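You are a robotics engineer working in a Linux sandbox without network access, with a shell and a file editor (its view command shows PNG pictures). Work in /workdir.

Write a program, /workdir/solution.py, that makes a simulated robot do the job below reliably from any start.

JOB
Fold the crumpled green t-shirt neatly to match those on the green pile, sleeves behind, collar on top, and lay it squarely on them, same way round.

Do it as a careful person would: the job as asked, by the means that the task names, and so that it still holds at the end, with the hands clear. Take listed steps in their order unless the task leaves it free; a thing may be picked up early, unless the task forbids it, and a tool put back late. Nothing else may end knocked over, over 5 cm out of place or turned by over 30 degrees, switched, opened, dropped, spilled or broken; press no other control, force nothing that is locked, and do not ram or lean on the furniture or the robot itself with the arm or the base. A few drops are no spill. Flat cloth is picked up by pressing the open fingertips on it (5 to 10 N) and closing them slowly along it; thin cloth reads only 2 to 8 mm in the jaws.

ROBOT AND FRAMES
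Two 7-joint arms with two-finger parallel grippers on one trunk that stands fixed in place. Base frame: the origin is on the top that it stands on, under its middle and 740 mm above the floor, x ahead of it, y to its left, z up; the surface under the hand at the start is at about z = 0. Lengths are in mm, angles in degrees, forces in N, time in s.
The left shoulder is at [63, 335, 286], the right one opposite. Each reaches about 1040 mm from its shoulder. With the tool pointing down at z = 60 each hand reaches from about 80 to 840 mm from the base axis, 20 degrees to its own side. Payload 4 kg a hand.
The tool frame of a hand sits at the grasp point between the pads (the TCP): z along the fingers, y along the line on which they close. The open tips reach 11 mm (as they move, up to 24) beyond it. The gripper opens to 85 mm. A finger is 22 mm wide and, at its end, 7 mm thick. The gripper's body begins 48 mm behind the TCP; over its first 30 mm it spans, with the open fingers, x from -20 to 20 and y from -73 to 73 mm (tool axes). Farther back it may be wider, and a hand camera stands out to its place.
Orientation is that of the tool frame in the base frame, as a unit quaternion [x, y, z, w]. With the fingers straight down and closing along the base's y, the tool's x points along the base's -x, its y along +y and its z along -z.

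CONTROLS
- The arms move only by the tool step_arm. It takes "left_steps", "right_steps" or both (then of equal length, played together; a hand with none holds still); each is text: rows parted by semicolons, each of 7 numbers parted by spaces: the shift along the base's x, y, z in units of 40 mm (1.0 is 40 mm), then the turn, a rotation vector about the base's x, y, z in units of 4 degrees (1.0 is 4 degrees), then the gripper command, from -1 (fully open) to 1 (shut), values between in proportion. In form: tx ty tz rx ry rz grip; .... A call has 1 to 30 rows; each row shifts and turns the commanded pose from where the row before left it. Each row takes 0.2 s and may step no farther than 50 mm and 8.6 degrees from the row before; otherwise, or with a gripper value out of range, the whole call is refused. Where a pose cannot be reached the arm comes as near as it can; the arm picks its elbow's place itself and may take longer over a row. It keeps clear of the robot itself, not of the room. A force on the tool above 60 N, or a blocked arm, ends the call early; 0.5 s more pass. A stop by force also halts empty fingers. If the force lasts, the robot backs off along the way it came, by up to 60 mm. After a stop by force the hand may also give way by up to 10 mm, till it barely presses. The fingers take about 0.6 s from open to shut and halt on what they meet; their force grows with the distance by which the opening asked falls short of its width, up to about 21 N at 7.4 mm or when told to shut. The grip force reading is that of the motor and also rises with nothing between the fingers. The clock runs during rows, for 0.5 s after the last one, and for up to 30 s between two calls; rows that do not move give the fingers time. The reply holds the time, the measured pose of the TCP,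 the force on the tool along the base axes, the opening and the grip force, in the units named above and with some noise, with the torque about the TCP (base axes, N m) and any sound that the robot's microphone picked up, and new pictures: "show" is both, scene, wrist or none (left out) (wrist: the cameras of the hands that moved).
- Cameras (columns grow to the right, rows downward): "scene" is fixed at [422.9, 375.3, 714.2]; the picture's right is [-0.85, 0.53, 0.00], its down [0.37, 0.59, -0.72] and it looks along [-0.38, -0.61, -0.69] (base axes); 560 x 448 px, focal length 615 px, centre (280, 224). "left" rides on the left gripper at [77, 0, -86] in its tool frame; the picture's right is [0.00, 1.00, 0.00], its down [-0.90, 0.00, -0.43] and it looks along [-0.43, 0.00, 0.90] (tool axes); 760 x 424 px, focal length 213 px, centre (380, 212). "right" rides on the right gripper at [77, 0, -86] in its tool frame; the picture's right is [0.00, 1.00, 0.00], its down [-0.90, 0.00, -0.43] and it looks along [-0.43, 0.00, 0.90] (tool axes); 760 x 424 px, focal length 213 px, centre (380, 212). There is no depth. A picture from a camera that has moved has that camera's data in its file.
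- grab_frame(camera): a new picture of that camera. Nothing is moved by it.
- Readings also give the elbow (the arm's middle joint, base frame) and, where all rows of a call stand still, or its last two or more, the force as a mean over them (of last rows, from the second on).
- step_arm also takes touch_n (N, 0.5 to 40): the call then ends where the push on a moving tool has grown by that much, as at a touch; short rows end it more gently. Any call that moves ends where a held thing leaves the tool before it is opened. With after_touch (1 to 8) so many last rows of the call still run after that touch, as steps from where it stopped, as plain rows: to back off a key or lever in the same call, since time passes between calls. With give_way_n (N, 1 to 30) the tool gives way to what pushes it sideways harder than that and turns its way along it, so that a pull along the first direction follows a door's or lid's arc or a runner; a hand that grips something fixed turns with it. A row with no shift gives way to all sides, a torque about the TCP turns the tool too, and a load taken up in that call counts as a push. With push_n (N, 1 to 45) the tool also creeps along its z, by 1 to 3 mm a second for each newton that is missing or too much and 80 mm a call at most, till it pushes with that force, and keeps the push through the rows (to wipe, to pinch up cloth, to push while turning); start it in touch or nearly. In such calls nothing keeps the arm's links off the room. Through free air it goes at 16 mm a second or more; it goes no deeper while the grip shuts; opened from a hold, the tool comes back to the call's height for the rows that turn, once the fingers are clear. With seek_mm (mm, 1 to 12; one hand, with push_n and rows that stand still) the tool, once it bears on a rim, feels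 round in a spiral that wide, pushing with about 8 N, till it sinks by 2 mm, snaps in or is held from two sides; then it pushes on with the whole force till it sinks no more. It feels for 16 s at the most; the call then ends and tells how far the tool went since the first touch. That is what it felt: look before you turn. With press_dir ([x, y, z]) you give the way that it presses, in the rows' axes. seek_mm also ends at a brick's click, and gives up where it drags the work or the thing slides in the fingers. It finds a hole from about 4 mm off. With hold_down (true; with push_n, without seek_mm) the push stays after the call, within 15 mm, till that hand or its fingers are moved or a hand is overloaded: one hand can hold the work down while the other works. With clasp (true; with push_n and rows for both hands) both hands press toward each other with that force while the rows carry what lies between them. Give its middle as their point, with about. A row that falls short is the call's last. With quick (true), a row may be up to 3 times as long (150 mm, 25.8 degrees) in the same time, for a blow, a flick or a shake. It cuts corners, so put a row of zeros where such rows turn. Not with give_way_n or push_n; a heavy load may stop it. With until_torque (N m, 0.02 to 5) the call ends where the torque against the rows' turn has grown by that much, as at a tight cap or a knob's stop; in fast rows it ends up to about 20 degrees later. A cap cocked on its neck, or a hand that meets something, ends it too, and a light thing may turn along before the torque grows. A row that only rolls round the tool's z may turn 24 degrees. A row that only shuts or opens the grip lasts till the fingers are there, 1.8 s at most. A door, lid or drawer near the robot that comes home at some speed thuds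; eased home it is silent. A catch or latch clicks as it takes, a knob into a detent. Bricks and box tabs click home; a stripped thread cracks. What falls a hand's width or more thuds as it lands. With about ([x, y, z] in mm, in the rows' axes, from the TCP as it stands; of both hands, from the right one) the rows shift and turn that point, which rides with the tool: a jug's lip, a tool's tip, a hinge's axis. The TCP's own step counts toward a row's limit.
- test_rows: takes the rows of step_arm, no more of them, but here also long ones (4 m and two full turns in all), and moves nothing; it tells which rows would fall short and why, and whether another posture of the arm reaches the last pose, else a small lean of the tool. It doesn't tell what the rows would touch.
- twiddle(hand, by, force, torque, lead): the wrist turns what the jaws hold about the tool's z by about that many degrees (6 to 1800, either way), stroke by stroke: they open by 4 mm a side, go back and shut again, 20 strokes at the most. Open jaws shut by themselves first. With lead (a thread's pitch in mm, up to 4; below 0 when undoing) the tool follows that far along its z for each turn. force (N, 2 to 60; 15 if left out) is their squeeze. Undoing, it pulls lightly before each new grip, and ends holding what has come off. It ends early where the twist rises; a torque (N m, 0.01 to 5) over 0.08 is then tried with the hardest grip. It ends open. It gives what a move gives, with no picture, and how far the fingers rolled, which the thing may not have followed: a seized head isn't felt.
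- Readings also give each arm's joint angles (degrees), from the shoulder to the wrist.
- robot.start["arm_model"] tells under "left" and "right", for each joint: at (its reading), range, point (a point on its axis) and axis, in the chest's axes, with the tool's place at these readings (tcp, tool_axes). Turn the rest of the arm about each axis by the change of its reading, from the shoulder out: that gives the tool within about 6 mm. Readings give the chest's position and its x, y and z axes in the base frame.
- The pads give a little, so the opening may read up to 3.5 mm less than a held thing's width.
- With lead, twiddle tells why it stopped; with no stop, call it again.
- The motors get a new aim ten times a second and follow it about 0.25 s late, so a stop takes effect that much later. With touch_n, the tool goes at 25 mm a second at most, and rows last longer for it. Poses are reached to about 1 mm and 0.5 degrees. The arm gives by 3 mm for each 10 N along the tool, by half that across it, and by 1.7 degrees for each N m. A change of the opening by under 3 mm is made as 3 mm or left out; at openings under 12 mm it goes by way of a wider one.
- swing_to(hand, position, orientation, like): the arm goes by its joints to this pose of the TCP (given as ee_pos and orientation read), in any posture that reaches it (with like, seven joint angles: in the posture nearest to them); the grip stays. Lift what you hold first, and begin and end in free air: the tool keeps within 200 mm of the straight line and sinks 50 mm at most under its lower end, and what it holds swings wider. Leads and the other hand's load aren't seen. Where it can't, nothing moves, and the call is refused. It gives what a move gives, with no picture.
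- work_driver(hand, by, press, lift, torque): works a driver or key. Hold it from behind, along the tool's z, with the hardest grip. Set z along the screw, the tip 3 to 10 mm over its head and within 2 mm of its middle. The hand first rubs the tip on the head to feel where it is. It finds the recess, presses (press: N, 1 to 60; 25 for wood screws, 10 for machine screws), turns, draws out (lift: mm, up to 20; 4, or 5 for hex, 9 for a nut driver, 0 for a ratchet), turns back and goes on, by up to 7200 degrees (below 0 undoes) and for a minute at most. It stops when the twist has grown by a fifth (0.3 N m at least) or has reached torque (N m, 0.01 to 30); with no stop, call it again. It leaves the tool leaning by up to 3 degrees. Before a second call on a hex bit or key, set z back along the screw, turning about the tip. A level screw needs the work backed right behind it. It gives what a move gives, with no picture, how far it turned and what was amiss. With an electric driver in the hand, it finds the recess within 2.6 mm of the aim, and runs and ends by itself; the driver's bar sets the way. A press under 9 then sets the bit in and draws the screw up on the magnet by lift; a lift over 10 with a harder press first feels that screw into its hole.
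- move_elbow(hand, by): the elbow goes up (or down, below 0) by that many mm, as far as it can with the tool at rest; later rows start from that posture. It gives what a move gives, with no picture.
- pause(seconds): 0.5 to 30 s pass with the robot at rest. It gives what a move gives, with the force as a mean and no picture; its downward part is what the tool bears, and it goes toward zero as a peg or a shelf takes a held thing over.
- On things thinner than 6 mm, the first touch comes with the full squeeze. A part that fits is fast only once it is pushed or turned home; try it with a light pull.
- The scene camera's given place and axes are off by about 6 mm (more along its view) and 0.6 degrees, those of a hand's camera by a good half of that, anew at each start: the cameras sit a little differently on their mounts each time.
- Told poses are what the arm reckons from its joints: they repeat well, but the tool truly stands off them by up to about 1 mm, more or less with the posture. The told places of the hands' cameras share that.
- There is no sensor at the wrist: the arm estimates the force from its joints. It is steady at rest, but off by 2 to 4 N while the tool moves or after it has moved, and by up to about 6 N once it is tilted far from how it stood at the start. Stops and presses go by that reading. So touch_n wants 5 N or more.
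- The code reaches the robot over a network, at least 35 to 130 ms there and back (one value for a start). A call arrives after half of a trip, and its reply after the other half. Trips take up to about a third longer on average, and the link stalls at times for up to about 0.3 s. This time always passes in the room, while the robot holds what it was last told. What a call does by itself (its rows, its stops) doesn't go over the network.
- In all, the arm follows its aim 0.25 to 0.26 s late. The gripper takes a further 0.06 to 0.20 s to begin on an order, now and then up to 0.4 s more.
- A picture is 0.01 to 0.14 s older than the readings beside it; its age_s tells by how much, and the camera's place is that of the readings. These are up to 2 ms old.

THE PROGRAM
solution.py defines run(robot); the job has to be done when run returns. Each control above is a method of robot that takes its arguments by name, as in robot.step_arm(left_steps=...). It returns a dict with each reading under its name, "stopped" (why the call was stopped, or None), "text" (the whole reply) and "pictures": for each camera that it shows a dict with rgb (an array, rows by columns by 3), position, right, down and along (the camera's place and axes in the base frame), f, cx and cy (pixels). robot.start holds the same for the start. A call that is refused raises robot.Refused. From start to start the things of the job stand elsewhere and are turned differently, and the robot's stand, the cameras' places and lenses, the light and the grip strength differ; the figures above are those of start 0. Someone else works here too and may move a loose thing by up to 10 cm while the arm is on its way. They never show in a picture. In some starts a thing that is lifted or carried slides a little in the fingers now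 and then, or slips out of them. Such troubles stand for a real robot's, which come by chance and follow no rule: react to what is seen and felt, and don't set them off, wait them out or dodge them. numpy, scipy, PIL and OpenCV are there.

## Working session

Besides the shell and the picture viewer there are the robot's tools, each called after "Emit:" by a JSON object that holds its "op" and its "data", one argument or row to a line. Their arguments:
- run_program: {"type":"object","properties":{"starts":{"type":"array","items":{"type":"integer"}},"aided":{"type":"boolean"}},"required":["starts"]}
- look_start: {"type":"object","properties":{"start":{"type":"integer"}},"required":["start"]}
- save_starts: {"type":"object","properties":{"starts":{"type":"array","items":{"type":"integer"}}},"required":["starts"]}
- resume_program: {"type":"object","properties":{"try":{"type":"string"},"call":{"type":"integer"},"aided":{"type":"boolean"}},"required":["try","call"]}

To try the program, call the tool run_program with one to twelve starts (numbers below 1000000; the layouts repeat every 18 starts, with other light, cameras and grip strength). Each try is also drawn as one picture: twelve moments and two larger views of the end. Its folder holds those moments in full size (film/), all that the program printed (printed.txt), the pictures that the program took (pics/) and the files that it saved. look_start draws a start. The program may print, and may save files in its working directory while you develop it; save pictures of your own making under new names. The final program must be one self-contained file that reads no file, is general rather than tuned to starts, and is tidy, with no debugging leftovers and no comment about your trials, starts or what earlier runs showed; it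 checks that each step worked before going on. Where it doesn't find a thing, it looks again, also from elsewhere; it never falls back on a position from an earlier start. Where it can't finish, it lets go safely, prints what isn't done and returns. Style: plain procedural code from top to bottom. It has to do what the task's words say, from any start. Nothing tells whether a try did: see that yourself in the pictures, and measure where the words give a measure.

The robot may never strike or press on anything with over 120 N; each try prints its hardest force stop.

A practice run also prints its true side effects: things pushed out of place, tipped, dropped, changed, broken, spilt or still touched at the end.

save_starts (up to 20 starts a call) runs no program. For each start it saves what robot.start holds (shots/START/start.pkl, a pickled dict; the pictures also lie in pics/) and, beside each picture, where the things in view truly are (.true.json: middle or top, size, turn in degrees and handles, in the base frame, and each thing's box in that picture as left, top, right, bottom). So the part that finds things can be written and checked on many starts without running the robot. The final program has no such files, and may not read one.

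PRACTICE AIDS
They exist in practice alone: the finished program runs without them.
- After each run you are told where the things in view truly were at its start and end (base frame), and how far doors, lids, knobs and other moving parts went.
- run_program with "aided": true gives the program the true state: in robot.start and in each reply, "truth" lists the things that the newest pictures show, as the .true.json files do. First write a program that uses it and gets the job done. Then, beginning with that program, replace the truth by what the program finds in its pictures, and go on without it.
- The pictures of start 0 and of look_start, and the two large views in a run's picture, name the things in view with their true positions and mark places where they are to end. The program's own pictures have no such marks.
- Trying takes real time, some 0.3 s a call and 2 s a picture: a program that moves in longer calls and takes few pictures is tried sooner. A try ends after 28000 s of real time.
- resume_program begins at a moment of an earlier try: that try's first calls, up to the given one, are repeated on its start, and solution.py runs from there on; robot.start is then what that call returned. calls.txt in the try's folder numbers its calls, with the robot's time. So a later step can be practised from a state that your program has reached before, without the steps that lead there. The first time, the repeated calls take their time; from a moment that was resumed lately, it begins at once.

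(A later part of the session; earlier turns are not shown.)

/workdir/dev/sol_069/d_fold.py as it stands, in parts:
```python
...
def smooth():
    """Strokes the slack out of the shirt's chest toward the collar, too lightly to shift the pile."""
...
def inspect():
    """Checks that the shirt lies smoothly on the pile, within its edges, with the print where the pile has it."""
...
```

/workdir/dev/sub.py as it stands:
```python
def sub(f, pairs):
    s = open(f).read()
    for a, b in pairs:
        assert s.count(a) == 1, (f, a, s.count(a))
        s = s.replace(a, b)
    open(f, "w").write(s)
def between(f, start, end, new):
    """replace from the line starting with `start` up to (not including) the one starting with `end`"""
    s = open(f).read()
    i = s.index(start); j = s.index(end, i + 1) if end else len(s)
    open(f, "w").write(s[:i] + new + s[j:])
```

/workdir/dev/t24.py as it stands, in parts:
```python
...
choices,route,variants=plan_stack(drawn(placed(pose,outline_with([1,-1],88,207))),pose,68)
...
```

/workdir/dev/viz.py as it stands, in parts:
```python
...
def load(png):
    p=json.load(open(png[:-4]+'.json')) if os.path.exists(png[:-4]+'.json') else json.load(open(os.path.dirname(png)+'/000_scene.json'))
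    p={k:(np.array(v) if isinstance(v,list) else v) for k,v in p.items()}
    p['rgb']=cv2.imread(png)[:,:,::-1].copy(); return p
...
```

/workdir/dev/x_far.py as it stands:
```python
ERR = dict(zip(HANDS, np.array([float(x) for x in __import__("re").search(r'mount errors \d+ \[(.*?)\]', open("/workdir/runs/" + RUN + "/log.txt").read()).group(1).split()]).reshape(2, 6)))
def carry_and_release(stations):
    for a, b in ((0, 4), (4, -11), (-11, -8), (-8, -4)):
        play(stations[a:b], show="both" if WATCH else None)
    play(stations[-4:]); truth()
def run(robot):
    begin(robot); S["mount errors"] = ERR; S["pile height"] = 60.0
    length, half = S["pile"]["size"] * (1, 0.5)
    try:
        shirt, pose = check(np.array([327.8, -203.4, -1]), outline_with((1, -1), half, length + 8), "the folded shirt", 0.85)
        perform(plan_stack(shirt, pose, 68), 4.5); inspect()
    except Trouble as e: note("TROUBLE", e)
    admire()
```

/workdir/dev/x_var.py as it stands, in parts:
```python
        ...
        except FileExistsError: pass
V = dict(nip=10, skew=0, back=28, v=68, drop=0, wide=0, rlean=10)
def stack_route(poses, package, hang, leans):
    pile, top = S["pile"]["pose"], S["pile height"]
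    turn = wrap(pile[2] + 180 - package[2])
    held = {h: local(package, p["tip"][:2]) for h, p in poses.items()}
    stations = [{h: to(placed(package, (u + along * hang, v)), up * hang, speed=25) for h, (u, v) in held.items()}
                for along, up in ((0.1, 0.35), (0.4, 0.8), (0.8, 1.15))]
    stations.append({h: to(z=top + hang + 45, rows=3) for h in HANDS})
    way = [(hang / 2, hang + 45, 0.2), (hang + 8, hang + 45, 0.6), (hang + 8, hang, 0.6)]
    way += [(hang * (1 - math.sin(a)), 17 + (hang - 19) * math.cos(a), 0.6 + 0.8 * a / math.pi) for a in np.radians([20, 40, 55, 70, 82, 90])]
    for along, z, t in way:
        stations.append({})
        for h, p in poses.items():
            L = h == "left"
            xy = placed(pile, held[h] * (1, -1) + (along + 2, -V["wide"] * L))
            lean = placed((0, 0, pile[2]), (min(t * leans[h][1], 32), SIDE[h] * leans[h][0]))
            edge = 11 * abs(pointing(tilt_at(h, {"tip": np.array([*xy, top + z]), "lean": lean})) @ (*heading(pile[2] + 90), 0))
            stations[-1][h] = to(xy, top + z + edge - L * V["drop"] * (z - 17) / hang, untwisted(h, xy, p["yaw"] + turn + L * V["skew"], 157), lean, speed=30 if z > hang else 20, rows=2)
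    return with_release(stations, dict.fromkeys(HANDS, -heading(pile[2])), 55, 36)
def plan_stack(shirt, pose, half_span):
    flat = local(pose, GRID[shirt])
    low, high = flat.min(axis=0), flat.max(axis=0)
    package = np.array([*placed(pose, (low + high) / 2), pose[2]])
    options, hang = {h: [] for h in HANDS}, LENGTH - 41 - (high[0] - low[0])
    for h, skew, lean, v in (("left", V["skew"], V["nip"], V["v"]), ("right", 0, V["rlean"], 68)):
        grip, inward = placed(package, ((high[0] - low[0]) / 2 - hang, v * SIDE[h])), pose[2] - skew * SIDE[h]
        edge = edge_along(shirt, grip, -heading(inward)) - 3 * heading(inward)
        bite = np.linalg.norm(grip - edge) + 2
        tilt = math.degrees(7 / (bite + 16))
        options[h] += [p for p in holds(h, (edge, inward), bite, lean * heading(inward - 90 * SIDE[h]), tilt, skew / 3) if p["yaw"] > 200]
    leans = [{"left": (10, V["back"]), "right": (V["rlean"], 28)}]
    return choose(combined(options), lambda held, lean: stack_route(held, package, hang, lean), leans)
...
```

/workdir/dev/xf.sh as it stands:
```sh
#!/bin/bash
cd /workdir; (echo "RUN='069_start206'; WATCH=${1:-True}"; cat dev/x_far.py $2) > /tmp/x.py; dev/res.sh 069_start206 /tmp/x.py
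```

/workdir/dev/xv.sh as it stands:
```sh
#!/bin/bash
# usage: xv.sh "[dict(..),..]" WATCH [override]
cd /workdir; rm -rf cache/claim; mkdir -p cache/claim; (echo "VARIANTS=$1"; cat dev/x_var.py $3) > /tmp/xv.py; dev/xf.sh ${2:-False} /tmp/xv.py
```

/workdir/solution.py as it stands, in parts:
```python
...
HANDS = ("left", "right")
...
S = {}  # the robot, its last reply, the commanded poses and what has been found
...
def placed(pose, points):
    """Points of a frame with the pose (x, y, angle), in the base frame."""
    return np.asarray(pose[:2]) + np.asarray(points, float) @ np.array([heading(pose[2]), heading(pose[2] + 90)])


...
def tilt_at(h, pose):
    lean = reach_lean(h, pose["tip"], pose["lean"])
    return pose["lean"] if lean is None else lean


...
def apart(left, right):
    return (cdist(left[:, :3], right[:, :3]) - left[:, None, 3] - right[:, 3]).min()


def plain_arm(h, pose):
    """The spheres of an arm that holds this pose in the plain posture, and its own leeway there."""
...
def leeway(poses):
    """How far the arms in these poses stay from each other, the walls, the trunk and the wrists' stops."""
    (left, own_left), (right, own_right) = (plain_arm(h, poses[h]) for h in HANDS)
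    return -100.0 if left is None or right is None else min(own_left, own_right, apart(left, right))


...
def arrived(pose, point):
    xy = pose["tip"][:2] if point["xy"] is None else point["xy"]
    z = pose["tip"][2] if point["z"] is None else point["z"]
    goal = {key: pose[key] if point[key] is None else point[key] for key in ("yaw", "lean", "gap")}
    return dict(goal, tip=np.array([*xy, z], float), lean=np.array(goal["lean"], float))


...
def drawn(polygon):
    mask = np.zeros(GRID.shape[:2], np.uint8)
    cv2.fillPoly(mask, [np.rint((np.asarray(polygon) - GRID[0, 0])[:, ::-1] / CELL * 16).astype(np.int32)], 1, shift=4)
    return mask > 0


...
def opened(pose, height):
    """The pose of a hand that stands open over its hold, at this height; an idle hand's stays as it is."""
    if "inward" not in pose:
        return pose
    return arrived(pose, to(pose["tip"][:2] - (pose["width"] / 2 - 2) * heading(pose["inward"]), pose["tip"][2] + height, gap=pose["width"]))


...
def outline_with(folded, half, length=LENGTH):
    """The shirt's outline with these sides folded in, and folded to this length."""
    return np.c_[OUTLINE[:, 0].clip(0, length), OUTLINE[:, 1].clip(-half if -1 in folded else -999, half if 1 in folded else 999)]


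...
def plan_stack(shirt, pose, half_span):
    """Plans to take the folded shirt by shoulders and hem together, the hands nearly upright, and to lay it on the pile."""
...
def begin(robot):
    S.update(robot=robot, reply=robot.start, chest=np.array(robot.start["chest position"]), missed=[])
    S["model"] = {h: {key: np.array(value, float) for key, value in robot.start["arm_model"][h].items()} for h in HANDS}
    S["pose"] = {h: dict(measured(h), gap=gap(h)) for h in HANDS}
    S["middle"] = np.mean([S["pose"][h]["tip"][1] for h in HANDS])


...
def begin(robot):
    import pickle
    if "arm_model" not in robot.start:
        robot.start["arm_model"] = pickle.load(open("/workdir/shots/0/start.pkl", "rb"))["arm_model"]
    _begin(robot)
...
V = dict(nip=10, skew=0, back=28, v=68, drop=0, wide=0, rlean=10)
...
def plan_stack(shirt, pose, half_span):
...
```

```bash
cd /workdir; cat dev/t24.py | head -30; cat > dev/t27.py <<'EOF'
import sys,pickle,os
os.chdir('/tmp')
src=open('/workdir/solution.py').read()
exec(src)
class R: pass
robot=R(); robot.start=pickle.load(open('/workdir/shots/0/start.pkl','rb'))
begin(robot); S["pile height"]=60.
pose=np.array([330.5,-202.7,-1.1]); shirt=drawn(placed(pose,outline_with((1,-1),85,203)))
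def choose(choices, route, variants):
    for held in choices:
        for v in variants:
            st=route(held,v); poses=dict(held); out=[]
            print("open",round(leeway({h:opened(p,60) for h,p in held.items()})))
            for s in st:
                poses={h:arrived(poses[h],s[h]) for h in HANDS}
                (l,a),(r,b)=(plain_arm(h,poses[h]) for h in HANDS)
                print("  ",np.round(poses['left']['tip']),np.round(tilt_at('left',poses['left'])),round(poses['left']['yaw']),np.round(tilt_at('right',poses['right'])),round(a),round(b),l is not None and r is not None and round(apart(l,r)))
for v in eval(sys.argv[1]):
    V0=dict(V); V.update(v); print(V); plan_stack(shirt,pose,68); V.update(V0)
EOF
python3 dev/t27.py "[dict(),dict(nip=33,v=60,back=12)]"
```

```text
from fake import *
import collections
rb=setup('../runs/066_start115/maps.pkl'); S["pile"]["pose"]=np.array([282,-633,float(sys.argv[1])]); S["pile height"]=60
print(S["spot"],[lookup(S["walls"],(x,-700)) for x in (200,300,400)],S["model"]["right"]["range"].T)
pose=np.array([323.8,-214.4,float(sys.argv[2])])
M.choose=lambda choices,route,variants: (choices,route,variants)
choices,route,variants=plan_stack(drawn(placed(pose,outline_with([1,-1],88,207))),pose,68)
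res=[]
for held in choices:
    a=leeway({h: opened(p, 60) for h, p in held.items()})
    for v in variants:
        res.append((min(a+5,leeway_along(held,route(held,v))),a,held,v))
res.sort(key=lambda r:-r[0])
seen=set()
for r,a,held,v in res:
    k=tuple(round(p["yaw"]/180-.5) for p in held.values())
    if k in seen: continue
    seen.add(k); print(round(r),round(a),[(round(p["yaw"]),p["lean"]) for p in held.values()],v)
    if len(seen)<4: explain(held,route(held,v)[3:13:2])
{'nip': 10, 'skew': 0, 'back': 28, 'v': 68, 'drop': 0, 'wide': 0, 'rlean': 10}
open 37
   [ 411. -136.   49.] [  5. -10.] 269 [ 6. 10.] 56 182 37
   [ 453. -137.  112.] [  5. -10.] 269 [ 6. 10.] 62 163 37
   [ 509. -138.  161.] [  5. -10.] 269 [ 6. 10.] 69 107 37
   [ 509. -138.  245.] [  5. -10.] 269 [ 6. 10.] 69 107 37
   [ 248. -563.  253.] [  2. -46.] 259 [-6. 10.] 26 11 61
   [ 171. -563.  252.] [-13. -46.] 254 [-17.  10.] 26 13 39
   [ 171. -563.  207.] [-13. -44.] 254 [-17.  10.] 26 13 44
   [ 226. -563.  198.] [-13. -46.] 257 [-19.  10.] 26 9 87
   [ 268. -564.  178.] [-13. -49.] 260 [-22.  10.] 26 9 90
   [ 293. -564.  155.] [-13. -50.] 262 [-24.  10.] 26 9 91
   [ 310. -564.  127.] [-14. -52.] 263 [-25.  10.] 26 9 92
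   [ 317. -564.  103.] [-14. -54.] 263 [-27.  10.] 26 9 94
   [ 318. -564.   86.] [-15. -55.] 263 [-28.  10.] 26 9 95
   [ 321. -564.   95.] [-15. -55.] 263 [-28.  10.] 26 9 95
   [ 373. -565.   97.] [-11. -60.] 263 [-28.  10.] 32 9 100
   [ 373. -565.  126.] [ -3. -54.] 263 [-20.   7.] 32 25 87
   [ 373. -565.  171.] [  5. -50.] 263 [-11.   4.] 32 43 76
{'nip': 33, 'skew': 0, 'back': 12, 'v': 60, 'drop': 0, 'wide': 0, 'rlean': 10}
open 47
   [ 411. -144.   49.] [  4. -33.] 269 [ 6. 10.] 55 182 71
   [ 453. -145.  112.] [  4. -33.] 269 [ 6. 10.] 61 163 71
   [ 508. -146.  161.] [  4. -33.] 269 [ 6. 10.] 68 107 71
   [ 508. -146.  245.] [  4. -33.] 269 [ 6. 10.] 68 107 71
   [ 248. -571.  253.] [  5. -46.] 259 [-6. 10.] 26 11 45
   [ 170. -571.  252.] [ -3. -45.] 254 [-17.  10.] 26 13 6
   [ 170. -571.  207.] [ -3. -43.] 254 [-17.  10.] 26 13 6
   [ 226. -571.  198.] [ -2. -44.] 257 [-19.  10.] 26 9 45
   [ 268. -572.  177.] [ -1. -46.] 260 [-22.  10.] 26 9 74
   [ 293. -572.  154.] [ -1. -47.] 261 [-24.  10.] 26 9 82
   [ 310. -572.  126.] [ -1. -48.] 262 [-25.  10.] 26 9 83
   [ 317. -572.  102.] [ -1. -47.] 263 [-27.  10.] 26 9 83
   [ 318. -572.   85.] [ -1. -47.] 263 [-28.  10.] 26 9 83
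   [ 321. -572.   94.] [ -1. -48.] 263 [-28.  10.] 26 9 84
   [ 373. -573.   96.] [  2. -51.] 263 [-28.  10.] 32 9 88
   [ 373. -573.  125.] [  7. -50.] 263 [-20.   7.] 32 25 79
   [ 373. -573.  170.] [ 11. -49.] 263 [-11.   4.] 32 43 70
```

```bash
cd /workdir; python3 - <<'EOF'
import sys; sys.path.insert(0,'dev')
from sub import *
sub('dev/x_var.py',[('back=28, v=68, drop=0, wide=0, rlean=10','back=28, cap=32, v=68, drop=0, wide=0, rlean=10, rpile=0'),
('min(t * leans[h][1], 32)','min(t * leans[h][1], V["cap"] if L else 32)'),('(V["rlean"], 28)','(V["rpile"], 28)')])
EOF
dev/xv.sh "[dict(nip=33,v=60,cap=17), dict(cap=17,drop=14,wide=6)]" True;  python3 dev/t27.py "[dict(nip=33,v=60,cap=17), dict(cap=17,drop=14,wide=6)]"; rm -rf cache/claim/*
```

```text
built
{'nip': 33, 'skew': 0, 'back': 28, 'cap': 17, 'v': 60, 'drop': 0, 'wide': 0, 'rlean': 10, 'rpile': 0}
open 47
   [ 411. -144.   49.] [  4. -33.] 269 [ 6. 10.] 55 182 71
   [ 453. -145.  112.] [  4. -33.] 269 [ 6. 10.] 61 163 71
   [ 508. -146.  161.] [  4. -33.] 269 [ 6. 10.] 68 107 71
   [ 508. -146.  245.] [  4. -33.] 269 [ 6. 10.] 68 107 71
   [ 248. -571.  253.] [  2. -47.] 259 [-6.  0.] 26 35 56
   [ 170. -571.  253.] [-12. -47.] 254 [-17.   0.] 26 26 46
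   [ 170. -571.  207.] [-13. -45.] 254 [-17.   0.] 26 26 51
   [ 226. -571.  198.] [-10. -47.] 257 [-19.   0.] 26 29 56
   [ 268. -572.  178.] [ -8. -49.] 260 [-22.   0.] 26 40 58
   [ 293. -572.  155.] [ -7. -50.] 261 [-24.   0.] 26 45 59
   [ 310. -572.  127.] [ -6. -50.] 262 [-26.   0.] 26 49 60
   [ 317. -572.  102.] [ -6. -50.] 263 [-27.   0.] 26 51 60
   [ 318. -572.   85.] [ -6. -50.] 263 [-28.   0.] 26 51 60
   [ 321. -572.   94.] [ -5. -50.] 263 [-28.   0.] 26 51 60
   [ 373. -573.   96.] [ -2. -54.] 263 [-28.   0.] 32 61 65
   [ 373. -573.  125.] [  3. -51.] 263 [-20.   0.] 32 61 61
   [ 373. -573.  170.] [  9. -50.] 263 [-11.   0.] 32 61 60
{'nip': 10, 'skew': 0, 'back': 28, 'cap': 17, 'v': 68, 'drop': 14, 'wide': 6, 'rlean': 10, 'rpile': 0}
open 37
   [ 411. -136.   49.] [  5. -10.] 269 [ 6. 10.] 56 182 37
   [ 453. -137.  112.] [  5. -10.] 269 [ 6. 10.] 62 163 37
   [ 509. -138.  161.] [  5. -10.] 269 [ 6. 10.] 69 107 37
   [ 509. -138.  245.] [  5. -10.] 269 [ 6. 10.] 69 107 37
   [ 248. -557.  236.] [  2. -44.] 259 [-6.  0.] 26 35 67
   [ 171. -557.  235.] [-13. -44.] 254 [-17.   0.] 26 26 48
   [ 171. -557.  195.] [-13. -42.] 254 [-17.   0.] 26 26 54
   [ 226. -557.  187.] [-11. -44.] 258 [-19.   0.] 26 29 72
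   [ 268. -558.  168.] [ -9. -46.] 260 [-22.   0.] 26 40 72
   [ 293. -558.  147.] [ -8. -47.] 262 [-24.   0.] 26 45 71
   [ 310. -558.  122.] [ -7. -47.] 263 [-26.   0.] 26 49 71
   [ 317. -558.  100.] [ -6. -47.] 263 [-27.   0.] 26 51 69
   [ 318. -558.   85.] [ -6. -47.] 263 [-28.   0.] 26 51 69
   [ 321. -558.   94.] [ -6. -47.] 263 [-28.   0.] 26 51 69
   [ 373. -559.   96.] [ -3. -51.] 263 [-28.   0.] 32 61 73
   [ 373. -559.  125.] [  3. -48.] 263 [-20.   0.] 32 61 70
   [ 373. -559.  170.] [  8. -47.] 263 [-11.   0.] 32 61 68
```

Emit:
{"op": "resume_program", "data": {
  "try": "069_start206",
  "call": 94,
  "aided": true
}}

```text
start 206: the program ran to its end; ended at 322 s after 15 calls; force stops 0; side effects: none; picture: runs/073_start206/film.png
truly, at the start (base frame, mm): green t-shirt middle [268.0, -318.0, 22.0], its own corners (two of the hem, then the upper outer ends) [[200.0, -342.0, 17.0], [213.0, -313.0, 2.0], [262.0, -346.0, 1.0], [253.0, -203.0, 1.0]], the middle of its top edge [306.0, -315.0, 4.0], 23% lying open; peg basket middle [575.0, 60.0, 25.0], turned -90.0 degrees; folded purple t-shirt middle [554.0, -496.0, 30.0], turned -89.0 degrees; folded purple t-shirt middle [560.0, -502.0, 10.0], turned -91.0 degrees; folded green t-shirt middle [284.0, -632.0, 51.0], turned -90.0 degrees; folded green t-shirt middle [279.0, -631.0, 30.0], turned -89.0 degrees; folded green t-shirt middle [285.0, -637.0, 10.0], turned -91.0 degrees
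truly, at the end (base frame, mm): green t-shirt middle [290.0, -632.0, 74.0], its own corners (two of the hem, then the upper outer ends) [[380.0, -610.0, 73.0], [371.0, -669.0, 72.0], [311.0, -599.0, 74.0], [325.0, -660.0, 73.0]], the middle of its top edge [370.0, -641.0, 73.0], 26% lying open; folded green t-shirt middle [284.0, -632.0, 51.0], turned -90.0 degrees; folded purple t-shirt middle [554.0, -496.0, 30.0], turned -89.0 degrees; folded green t-shirt middle [279.0, -631.0, 30.0], turned -89.0 degrees; folded green t-shirt middle [285.0, -637.0, 10.0], turned -91.0 degrees; folded purple t-shirt middle [560.0, -502.0, 10.0], turned -91.0 degrees; guest tray middle [305.0, 280.0, 13.0], turned -90.0 degrees; guest soap middle [315.0, 492.0, 26.0], turned -94.0 degrees; guest soap middle [225.0, 460.0, 26.0], turned -99.0 degrees; guest soap middle [225.0, 524.0, 26.0], turned -89.0 degrees; guest soap middle [315.0, 556.0, 26.0], turned -84.0 degrees; guest soap middle [225.0, 588.0, 26.0], turned -79.0 degrees
lies on the pile {'nip': 33, 'skew': 0, 'back': 28, 'cap': 17, 'v': 60, 'drop': 0, 'wide': 0, 'rlean': 10, 'rpile': 0}
```

Emit:
{"op": "resume_program", "data": {
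  "try": "069_start206",
  "call": 94,
  "aided": true
}}

```text
start 206: the program ran to its end; ended at 320 s after 15 calls; force stops 0; side effects: none; picture: runs/074_start206/film.png
truly, at the start (base frame, mm): green t-shirt middle [268.0, -318.0, 22.0], its own corners (two of the hem, then the upper outer ends) [[200.0, -342.0, 17.0], [213.0, -313.0, 2.0], [262.0, -346.0, 1.0], [253.0, -203.0, 1.0]], the middle of its top edge [306.0, -315.0, 4.0], 23% lying open; peg basket middle [575.0, 60.0, 25.0], turned -90.0 degrees; folded purple t-shirt middle [554.0, -496.0, 30.0], turned -89.0 degrees; folded purple t-shirt middle [560.0, -502.0, 10.0], turned -91.0 degrees; folded green t-shirt middle [284.0, -632.0, 51.0], turned -90.0 degrees; folded green t-shirt middle [279.0, -631.0, 30.0], turned -89.0 degrees; folded green t-shirt middle [285.0, -637.0, 10.0], turned -91.0 degrees
truly, at the end (base frame, mm): green t-shirt middle [290.0, -624.0, 74.0], its own corners (two of the hem, then the upper outer ends) [[376.0, -600.0, 71.0], [374.0, -661.0, 74.0], [315.0, -593.0, 77.0], [328.0, -653.0, 73.0]], the middle of its top edge [359.0, -633.0, 70.0], 26% lying open; folded green t-shirt middle [284.0, -632.0, 51.0], turned -90.0 degrees; folded purple t-shirt middle [554.0, -496.0, 30.0], turned -89.0 degrees; folded green t-shirt middle [279.0, -631.0, 30.0], turned -89.0 degrees; folded purple t-shirt middle [560.0, -502.0, 10.0], turned -91.0 degrees; folded green t-shirt middle [285.0, -637.0, 10.0], turned -91.0 degrees; guest tray middle [305.0, 280.0, 13.0], turned -90.0 degrees; guest soap middle [315.0, 492.0, 26.0], turned -94.0 degrees; guest soap middle [225.0, 460.0, 26.0], turned -99.0 degrees; guest soap middle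 [225.0, 524.0, 26.0], turned -89.0 degrees; guest soap middle [315.0, 556.0, 26.0], turned -84.0 degrees; guest soap middle [225.0, 588.0, 26.0], turned -79.0 degrees
lies on the pile {'nip': 10, 'skew': 0, 'back': 28, 'cap': 17, 'v': 68, 'drop': 14, 'wide': 6, 'rlean': 10, 'rpile': 0}
```

```bash
cd /workdir; for r in 073 074; do grep -E "VARIANT|INSPECT|MISSED|TROUBLE|no plan|SHORT" runs/$r*/log.txt; grep truth runs/$r*/log.txt | tail -1; done; python3 dev/ends.py 070 073 074
```

```text
VARIANT {'nip': 33, 'skew': 0, 'back': 28, 'cap': 17, 'v': 60, 'drop': 0, 'wide': 0, 'rlean': 10, 'rpile': 0}
INSPECT 85 57 505 535 overhang 5 shift [-7.5 -5.6] creased 0.0
   truth [[380, -610, 73], [371, -669, 72], [311, -599, 74], [325, -660, 73]] neck [370.0, -641.0, 73.0] open 0.26 top 98.0
VARIANT {'nip': 10, 'skew': 0, 'back': 28, 'cap': 17, 'v': 68, 'drop': 14, 'wide': 6, 'rlean': 10, 'rpile': 0}
INSPECT 82 57 531 535 overhang 9 shift [ -8.4 -13. ] creased 0.0
   truth [[376, -600, 71], [374, -661, 74], [315, -593, 77], [328, -653, 73]] neck [359.0, -633.0, 70.0] open 0.26 top 97.0
```

View /workdir/v/a.png

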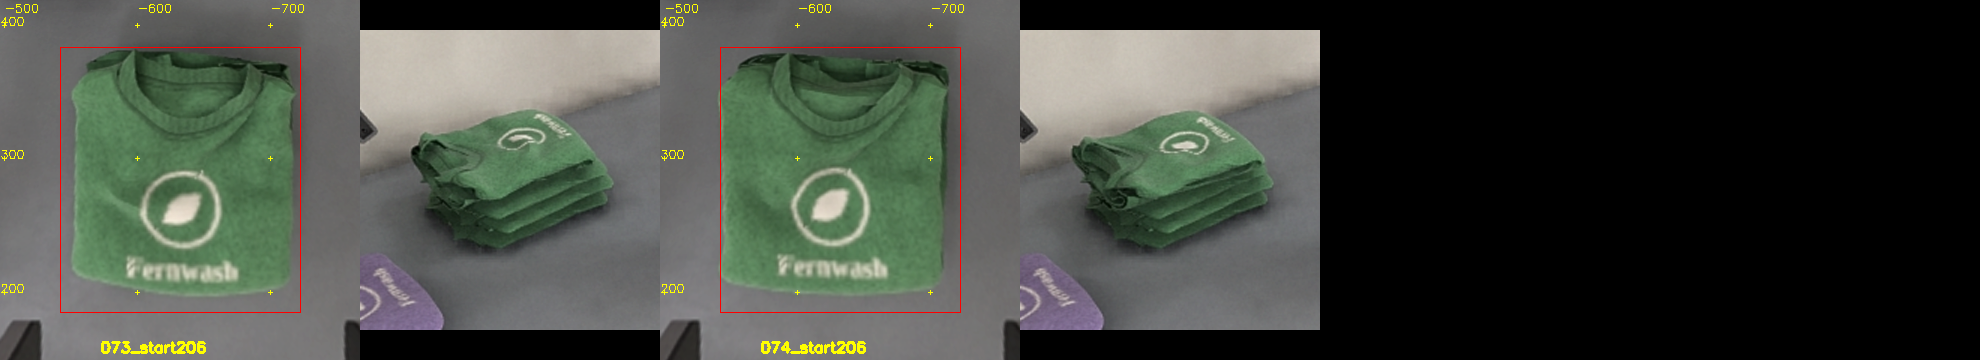

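```bash
cd /workdir; python3 - <<'EOF'
import sys; sys.path.insert(0,'dev')
from sub import *
sub('dev/x_var.py',[('rpile=0)','rpile=0, shift=0, fwd=2)'),('(along + 2, -V["wide"] * L)','(along + V["fwd"], V["shift"] - V["wide"] * L)')])
sub('dev/x_far.py',[('4.5); inspect()','4.5); smooth(); inspect()')])
EOF
dev/xv.sh "[dict(nip=22,v=64,cap=17,drop=9,wide=4,shift=4), dict(cap=17,drop=14,wide=6,shift=7), dict(nip=30,v=64,cap=22,drop=6,wide=3,shift=3)]" False; grep -n "def pile_in" -A32 sol/b_vision.py
```

```text
built
229:def pile_in(views, z):
230-    """The pile as these views show it at that height: the squarest green patch that bears the print."""
231-    green, seen = green_map(views, z)
232-    found = []
233-    for patch in patches(green, 15000):
234-        pose, size = box_of(patch)
235-        fill = patch.sum() * CELL ** 2 / size.prod()
236-        white = print_on(views, patch, z)
237-        if fill > 0.82 and len(white) > 40 and seen[ndi.binary_dilation(patch, iterations=2)].mean() > 0.995:
238-            quarters = round(wrap(bearing(white.mean(axis=0) - pose[:2]) - pose[2]) / 90)
239-            pose[2] = wrap(pose[2] + 90 * quarters)
240-            found.append((fill, {"pose": pose, "size": size[::-1] if quarters % 2 else size, "mask": patch}))
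241-    return max(found, key=lambda item: item[0])[1] if found else None
242-
243-
244-def behind_pile(views):
245-    """The part of the table that the pile, with whatever lies on it, may hide from these views."""
246-    pile = S["pile"]
247-    corners = placed(pile["pose"], np.array([(1, 1), (1, -1), (-1, -1), (-1, 1)]) * (pile["size"] / 2 + 25))
248-    eyes = [np.asarray(picture["position"]) for _, picture in views]
249-    return hull(np.vstack([corners] + [eye[:2] + (corners - eye[:2]) * eye[2] / (eye[2] - pile["top"] - 55) for eye in eyes]))
250-
251-
252-def print_height(views, centre):
253-    """The height at which two views agree best on the cloth round a point."""
254-    points = centre + np.dstack(np.meshgrid(*[np.arange(-70, 71, 1.5)] * 2, indexing="ij"))
255-    scores = {}
256-    for z in range(10, 150):
257-        (a, seen_a), (b, seen_b) = (sample(picture, points, z) for _, picture in views)
258-        both = seen_a & seen_b
259-        if both.mean() > 0.4:
260-            scores[z] = np.corrcoef(a[..., 0][both], b[..., 0][both])[0, 1]
261-    note("print height", max(scores, key=scores.get), max(scores.values()))
```

Emit:
{"op": "resume_program", "data": {
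  "try": "069_start206",
  "call": 94,
  "aided": true
}}

```text
start 206: the program ran to its end; ended at 326 s after 17 calls; force stops 0; side effects: none; picture: runs/075_start206/film.png
truly, at the start (base frame, mm): green t-shirt middle [268.0, -318.0, 22.0], its own corners (two of the hem, then the upper outer ends) [[200.0, -342.0, 17.0], [213.0, -313.0, 2.0], [262.0, -346.0, 1.0], [253.0, -203.0, 1.0]], the middle of its top edge [306.0, -315.0, 4.0], 23% lying open; peg basket middle [575.0, 60.0, 25.0], turned -90.0 degrees; folded purple t-shirt middle [554.0, -496.0, 30.0], turned -89.0 degrees; folded purple t-shirt middle [560.0, -502.0, 10.0], turned -91.0 degrees; folded green t-shirt middle [284.0, -632.0, 51.0], turned -90.0 degrees; folded green t-shirt middle [279.0, -631.0, 30.0], turned -89.0 degrees; folded green t-shirt middle [285.0, -637.0, 10.0], turned -91.0 degrees
truly, at the end (base frame, mm): green t-shirt middle [292.0, -634.0, 73.0], its own corners (two of the hem, then the upper outer ends) [[375.0, -616.0, 71.0], [373.0, -672.0, 73.0], [314.0, -603.0, 78.0], [325.0, -662.0, 73.0]], the middle of its top edge [376.0, -644.0, 69.0], 26% lying open; folded green t-shirt middle [284.0, -632.0, 51.0], turned -90.0 degrees; folded purple t-shirt middle [554.0, -496.0, 30.0], turned -89.0 degrees; folded green t-shirt middle [279.0, -631.0, 30.0], turned -89.0 degrees; folded purple t-shirt middle [560.0, -502.0, 10.0], turned -91.0 degrees; folded green t-shirt middle [285.0, -637.0, 10.0], turned -91.0 degrees; guest tray middle [305.0, 280.0, 13.0], turned -90.0 degrees; guest soap middle [315.0, 492.0, 26.0], turned -94.0 degrees; guest soap middle [225.0, 460.0, 26.0], turned -99.0 degrees; guest soap middle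 [225.0, 524.0, 26.0], turned -89.0 degrees; guest soap middle [315.0, 556.0, 26.0], turned -84.0 degrees; guest soap middle [225.0, 588.0, 26.0], turned -79.0 degrees
lies on the pile {'nip': 22, 'skew': 0, 'back': 28, 'cap': 17, 'v': 64, 'drop': 9, 'wide': 4, 'rlean': 10, 'rpile': 0, 'shift': 4, 'fwd': 2}
```

Emit:
{"op": "resume_program", "data": {
  "try": "069_start206",
  "call": 94,
  "aided": true
}}

```text
start 206: the program ran to its end; ended at 328 s after 17 calls; force stops 0; side effects: none; picture: runs/076_start206/film.png
truly, at the start (base frame, mm): green t-shirt middle [268.0, -318.0, 22.0], its own corners (two of the hem, then the upper outer ends) [[200.0, -342.0, 17.0], [213.0, -313.0, 2.0], [262.0, -346.0, 1.0], [253.0, -203.0, 1.0]], the middle of its top edge [306.0, -315.0, 4.0], 23% lying open; peg basket middle [575.0, 60.0, 25.0], turned -90.0 degrees; folded purple t-shirt middle [554.0, -496.0, 30.0], turned -89.0 degrees; folded purple t-shirt middle [560.0, -502.0, 10.0], turned -91.0 degrees; folded green t-shirt middle [284.0, -632.0, 51.0], turned -90.0 degrees; folded green t-shirt middle [279.0, -631.0, 30.0], turned -89.0 degrees; folded green t-shirt middle [285.0, -637.0, 10.0], turned -91.0 degrees
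truly, at the end (base frame, mm): green t-shirt middle [295.0, -632.0, 73.0], its own corners (two of the hem, then the upper outer ends) [[373.0, -609.0, 76.0], [378.0, -670.0, 71.0], [320.0, -600.0, 78.0], [330.0, -660.0, 72.0]], the middle of its top edge [382.0, -641.0, 75.0], 26% lying open; folded green t-shirt middle [284.0, -632.0, 51.0], turned -90.0 degrees; folded purple t-shirt middle [554.0, -496.0, 30.0], turned -89.0 degrees; folded green t-shirt middle [279.0, -631.0, 30.0], turned -89.0 degrees; folded green t-shirt middle [285.0, -637.0, 10.0], turned -91.0 degrees; folded purple t-shirt middle [560.0, -502.0, 10.0], turned -91.0 degrees; guest tray middle [305.0, 280.0, 13.0], turned -90.0 degrees; guest soap middle [315.0, 492.0, 26.0], turned -94.0 degrees; guest soap middle [225.0, 460.0, 26.0], turned -99.0 degrees; guest soap middle [225.0, 524.0, 26.0], turned -89.0 degrees; guest soap middle [315.0, 556.0, 26.0], turned -84.0 degrees; guest soap middle [225.0, 588.0, 26.0], turned -79.0 degrees
lies on the pile {'nip': 10, 'skew': 0, 'back': 28, 'cap': 17, 'v': 68, 'drop': 14, 'wide': 6, 'rlean': 10, 'rpile': 0, 'shift': 7, 'fwd': 2}
```

Emit:
{"op": "resume_program", "data": {
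  "try": "069_start206",
  "call": 94,
  "aided": true
}}

```text
start 206: the program ran to its end; ended at 326 s after 17 calls; force stops 0; side effects: none; picture: runs/077_start206/film.png
truly, at the start (base frame, mm): green t-shirt middle [268.0, -318.0, 22.0], its own corners (two of the hem, then the upper outer ends) [[200.0, -342.0, 17.0], [213.0, -313.0, 2.0], [262.0, -346.0, 1.0], [253.0, -203.0, 1.0]], the middle of its top edge [306.0, -315.0, 4.0], 23% lying open; peg basket middle [575.0, 60.0, 25.0], turned -90.0 degrees; folded purple t-shirt middle [554.0, -496.0, 30.0], turned -89.0 degrees; folded purple t-shirt middle [560.0, -502.0, 10.0], turned -91.0 degrees; folded green t-shirt middle [284.0, -632.0, 51.0], turned -90.0 degrees; folded green t-shirt middle [279.0, -631.0, 30.0], turned -89.0 degrees; folded green t-shirt middle [285.0, -637.0, 10.0], turned -91.0 degrees
truly, at the end (base frame, mm): green t-shirt middle [293.0, -631.0, 73.0], its own corners (two of the hem, then the upper outer ends) [[377.0, -612.0, 71.0], [373.0, -670.0, 72.0], [318.0, -601.0, 77.0], [328.0, -661.0, 72.0]], the middle of its top edge [380.0, -641.0, 70.0], 26% lying open; folded green t-shirt middle [284.0, -632.0, 51.0], turned -90.0 degrees; folded purple t-shirt middle [554.0, -496.0, 30.0], turned -89.0 degrees; folded green t-shirt middle [279.0, -631.0, 30.0], turned -89.0 degrees; folded purple t-shirt middle [560.0, -502.0, 10.0], turned -91.0 degrees; folded green t-shirt middle [285.0, -637.0, 10.0], turned -91.0 degrees; guest tray middle [305.0, 280.0, 13.0], turned -90.0 degrees; guest soap middle [315.0, 492.0, 26.0], turned -94.0 degrees; guest soap middle [225.0, 460.0, 26.0], turned -99.0 degrees; guest soap middle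 [225.0, 524.0, 26.0], turned -89.0 degrees; guest soap middle [315.0, 556.0, 26.0], turned -84.0 degrees; guest soap middle [225.0, 588.0, 26.0], turned -79.0 degrees
lies on the pile {'nip': 30, 'skew': 0, 'back': 28, 'cap': 22, 'v': 64, 'drop': 6, 'wide': 3, 'rlean': 10, 'rpile': 0, 'shift': 3, 'fwd': 2}
```

```bash
cd /workdir; for r in 075 076 077; do grep -E "VARIANT|INSPECT|MISSED|TROUBLE|no plan|SHORT" runs/$r*/log.txt; grep truth runs/$r*/log.txt | tail -1; done; python3 dev/ends.py 075 076 077
```

```text
VARIANT {'nip': 22, 'skew': 0, 'back': 28, 'cap': 17, 'v': 64, 'drop': 9, 'wide': 4, 'rlean': 10, 'rpile': 0, 'shift': 4, 'fwd': 2}
INSPECT 83 57 508 535 overhang 10 shift [-16.   -2.7] creased 0.0
   truth [[375, -616, 71], [373, -672, 73], [314, -603, 78], [325, -662, 73]] neck [376.0, -644.0, 69.0] open 0.26 top 92.0
VARIANT {'nip': 10, 'skew': 0, 'back': 28, 'cap': 17, 'v': 68, 'drop': 14, 'wide': 6, 'rlean': 10, 'rpile': 0, 'shift': 7, 'fwd': 2}
INSPECT 82 57 558 535 overhang 12 shift [-20.5  -4.3] creased 0.0
   truth [[373, -609, 76], [378, -670, 71], [320, -600, 78], [330, -660, 72]] neck [382.0, -641.0, 75.0] open 0.26 top 91.0
VARIANT {'nip': 30, 'skew': 0, 'back': 28, 'cap': 22, 'v': 64, 'drop': 6, 'wide': 3, 'rlean': 10, 'rpile': 0, 'shift': 3, 'fwd': 2}
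INSPECT 81 57 558 535 overhang 14 shift [-15.7  -5.6] creased 0.0
   truth [[377, -612, 71], [373, -670, 72], [318, -601, 77], [328, -661, 72]] neck [380.0, -641.0, 70.0] open 0.26 top 91.0
```

View /workdir/v/a.png

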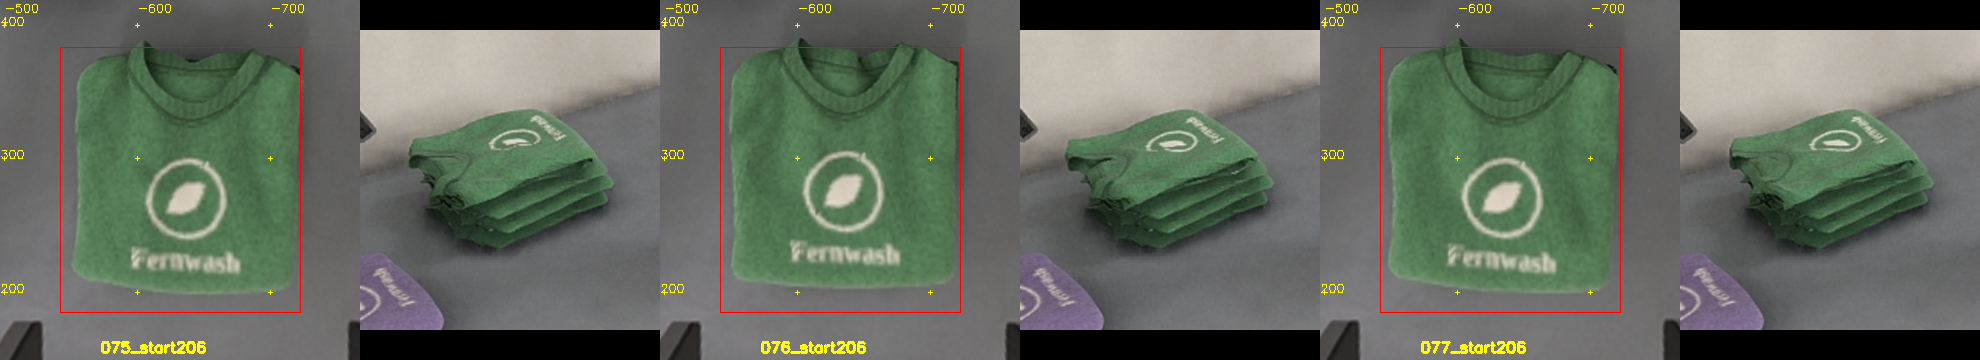

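```bash
cd /workdir; cat dev/sum.py; python3 dev/sum.py 069; for r in runs/069*; do echo $r $(grep INSPECT $r/log.txt | tail -1) $(grep truth $r/log.txt | tail -1); done; ls runs/069_start200; grep -h "CHECK the folded shirt" runs/069*/log.txt
```

```text
import sys,glob,re
allr=sorted(glob.glob('/workdir/runs/*')); p=sys.argv[1] if len(sys.argv)>1 else allr[-1].split('/')[-1].split('_')[0]
for r in sorted(glob.glob(f'/workdir/runs/{p}*')):
    out=[];t=''
    for l in open(r+'/log.txt'):
        if m:=re.match(r"SPREAD \[(?:'(\w+)')?\].*area (\d+)",l): out.append(f"{(m[1] or '|')[0]}{int(m[2])//1000}")
        elif l.startswith('CHECK'): out.append('C'+re.findall(r'\] (\S+) (\S+)',l)[0][1][2:])
        elif l.startswith(('TROUBLE','INSPECT','MISSED','DEV','SHORT','REFUSED')): out.append('<'+re.sub(' +',' ',l.strip())[:70]+'>')
        elif m:=re.match(r"   #\d+ \[(\d+)s",l): t=m[1]
    print(r.split('/')[-1],f"{t}s",' '.join(out))
069_start200 1894s |26 d37 d44 o68 o83 h113 d52 o83 h113 s107 h117 C951 C946 C941 C947 <INSPECT 84 57 495 500 overhang 9 shift [17.1 2. ] creased 0.007>
069_start201 1655s |25 d52 d47 o94 h110 s104 h114 s105 h118 C949 C955 C944 C946 C951 <INSPECT 82 57 627 585 overhang 5 shift [ 7. -6.8] creased 0.0>
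069_start202 2159s |27 d36 d46 o82 o73 h101 s90 h112 s102 h118 <MISSED NIP ['left'] [0.0]> <MISSED NIP ['left'] [0.0]> <MISSED NIP ['left'] [0.0]> <TROUBLE the fingers did not catch the cloth> <REFUSED it found no way there; nothing moved> |118 s103 h119 C951 C955 C953 C962 C943 <INSPECT 95 58 563 564 overhang 9 shift [ -5.2 -15.5] creased 0.0>
069_start203 2189s |26 d49 d48 o72 d55 o79 o81 h111 d47 o83 h111 s104 h118 s111 h119 C943 C952 C952 C953 <INSPECT 83 59 535 500 overhang 5 shift [ 0.2 -0.5] creased 0.0>
069_start204 1853s |26 d36 d44 o68 o81 h114 d44 o77 s78 h113 s106 h118 C94 C928 C925 C925 <INSPECT 87 58 510 522 overhang 6 shift [-8.6 -7.1] creased 0.0>
069_start205 1529s |25 d41 d49 o78 o80 h107 s100 h115 C936 C913 <MISSED NIP ['right'] [1.9]> C917 C91 C932 <INSPECT 98 57 441 527 overhang 4 shift [-3.5 -8.6] creased 0.0>
069_start206 1303s |27 d43 d49 o83 h110 C939 C908 C952 C935 C938 <INSPECT 84 55 528 541 overhang 15 shift [-14.7 -16.2] creased 0.0>
069_start207 1454s |26 d52 d44 o82 h112 s101 h119 C95 C94 C951 C956 C939 <INSPECT 79 58 512 515 overhang 6 shift [ 4.4 -0.6] creased 0.0>
069_start208 1742s |26 d45 d55 o40 d45 d44 o75 s81 h114 s103 h119 C942 C952 C966 C97 <INSPECT 86 58 586 591 overhang 1 shift [ 2.8 -5.7] creased 0.0>
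069_start209 1276s |27 d53 d54 o64 o80 h115 C942 C958 C952 C963 <INSPECT 87 58 509 526 overhang 8 shift [ 2.9 -1.6] creased 0.0>
069_start210 1933s |27 d55 d56 o69 o81 h110 d54 o84 h115 s106 h119 C943 C948 C931 C932 C914 <INSPECT 86 57 514 576 overhang 8 shift [ -6.5 -14.1] creased 0.0>
069_start211 2320s |26 d39 d41 o69 o80 h112 d44 o70 o80 o67 d53 d49 o68 o79 h107 s100 h111 C889 C951 C962 C965 <INSPECT 83 55 521 514 overhang 4 shift [11.2 -7.6] creased 0.0>
runs/069_start200 INSPECT 84 57 495 500 overhang 9 shift [17.1 2. ] creased 0.007
runs/069_start201 INSPECT 82 57 627 585 overhang 5 shift [ 7. -6.8] creased 0.0
runs/069_start202 INSPECT 95 58 563 564 overhang 9 shift [ -5.2 -15.5] creased 0.0
runs/069_start203 INSPECT 83 59 535 500 overhang 5 shift [ 0.2 -0.5] creased 0.0
runs/069_start204 INSPECT 87 58 510 522 overhang 6 shift [-8.6 -7.1] creased 0.0
runs/069_start205 INSPECT 98 57 441 527 overhang 4 shift [-3.5 -8.6] creased 0.0
runs/069_start206 INSPECT 84 55 528 541 overhang 15 shift [-14.7 -16.2] creased 0.0
runs/069_start207 INSPECT 79 58 512 515 overhang 6 shift [ 4.4 -0.6] creased 0.0
runs/069_start208 INSPECT 86 58 586 591 overhang 1 shift [ 2.8 -5.7] creased 0.0
runs/069_start209 INSPECT 87 58 509 526 overhang 8 shift [ 2.9 -1.6] creased 0.0
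runs/069_start210 INSPECT 86 57 514 576 overhang 8 shift [ -6.5 -14.1] creased 0.0
runs/069_start211 INSPECT 83 55 521 514 overhang 4 shift [11.2 -7.6] creased 0.0
calls.txt
film
film.png
log.txt
maps.pkl
mask02.pkl
mask03.pkl
mask04.pkl
mask05.pkl
mask06.pkl
mask07.pkl
mask08.pkl
mask09.pkl
mask10.pkl
mask11.pkl
mask12.pkl
pics
printed.txt
snap01.png
snap02.png
snap03.png
snap04.png
snap05.png
snap06.png
snap07.png
snap08.png
snap09.png
snap10.png
snap11.png
snap12.png
snap13.png
snap14.png
snap15.png
snap16.png
snap17.png
snap18.png
snap19.png
solution.py
CHECK the folded shirt [256.7  30.5   1.9] 0.95 0.947 50:-88/92 110:-86/88 180:-85/86 u -0/206
CHECK the folded shirt [204.7  80.5  -2. ] 0.92 0.946 50:-87/87 110:-87/85 180:-81/84 u 3/205
CHECK the folded shirt [318.8  71.8   0.3] 0.96 0.951 50:-88/90 110:-86/88 180:-83/81 u -1/205
CHECK the folded shirt [ 223.6 -214.8    0.6] 0.97 0.962 50:-88/88 110:-88/88 180:-85/85 u 2/206
CHECK the folded shirt [ 332.2 -216.2    0.7] 0.97 0.943 50:-90/88 110:-89/87 180:-84/86 u 0/211
CHECK the folded shirt [240.   21.6   1.5] 0.97 0.953 50:-85/89 110:-89/88 180:-86/86 u -3/202
CHECK the folded shirt [257.7 -75.3   0.1] 0.95 0.925 50:-83/85 110:-83/85 180:-79/83 u -2/204
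CHECK the folded shirt [ 217.1 -230.3    0.2] 0.92 0.91 50:-86/86 110:-82/86 180:-80/84 u 5/201
CHECK the folded shirt [ 333.  -239.8    3. ] 0.95 0.932 50:-87/89 110:-84/86 180:-82/85 u 3/204
CHECK the folded shirt [ 216.5 -199.5   -0.7] 0.95 0.935 50:-84/88 110:-87/85 180:-86/82 u 4/200
CHECK the folded shirt [ 327.8 -203.4   -1. ] 0.96 0.938 50:-86/88 110:-87/85 180:-83/85 u 1/203
CHECK the folded shirt [218.5  67.1   2.6] 0.97 0.956 50:-86/87 110:-86/86 180:-84/87 u 1/207
CHECK the folded shirt [329.   70.2   3.8] 0.97 0.939 50:-86/89 110:-88/87 180:-85/86 u -2/211
CHECK the folded shirt [219.   49.4   1.4] 0.97 0.97 50:-87/87 110:-88/90 180:-88/86 u 2/203
CHECK the folded shirt [264.4  22.4   0. ] 0.97 0.963 50:-88/92 110:-88/88 180:-86/86 u -0/206
CHECK the folded shirt [207.9  99.9   0.9] 0.97 0.932 50:-85/83 110:-86/84 180:-85/83 u 1/206
CHECK the folded shirt [317.2 100.7  -0.3] 0.96 0.914 50:-86/84 110:-84/86 180:-82/86 u 0/211
CHECK the folded shirt [196.2 -46.6  -0.1] 0.96 0.965 50:-87/91 110:-85/87 180:-87/87 u 2/202
```

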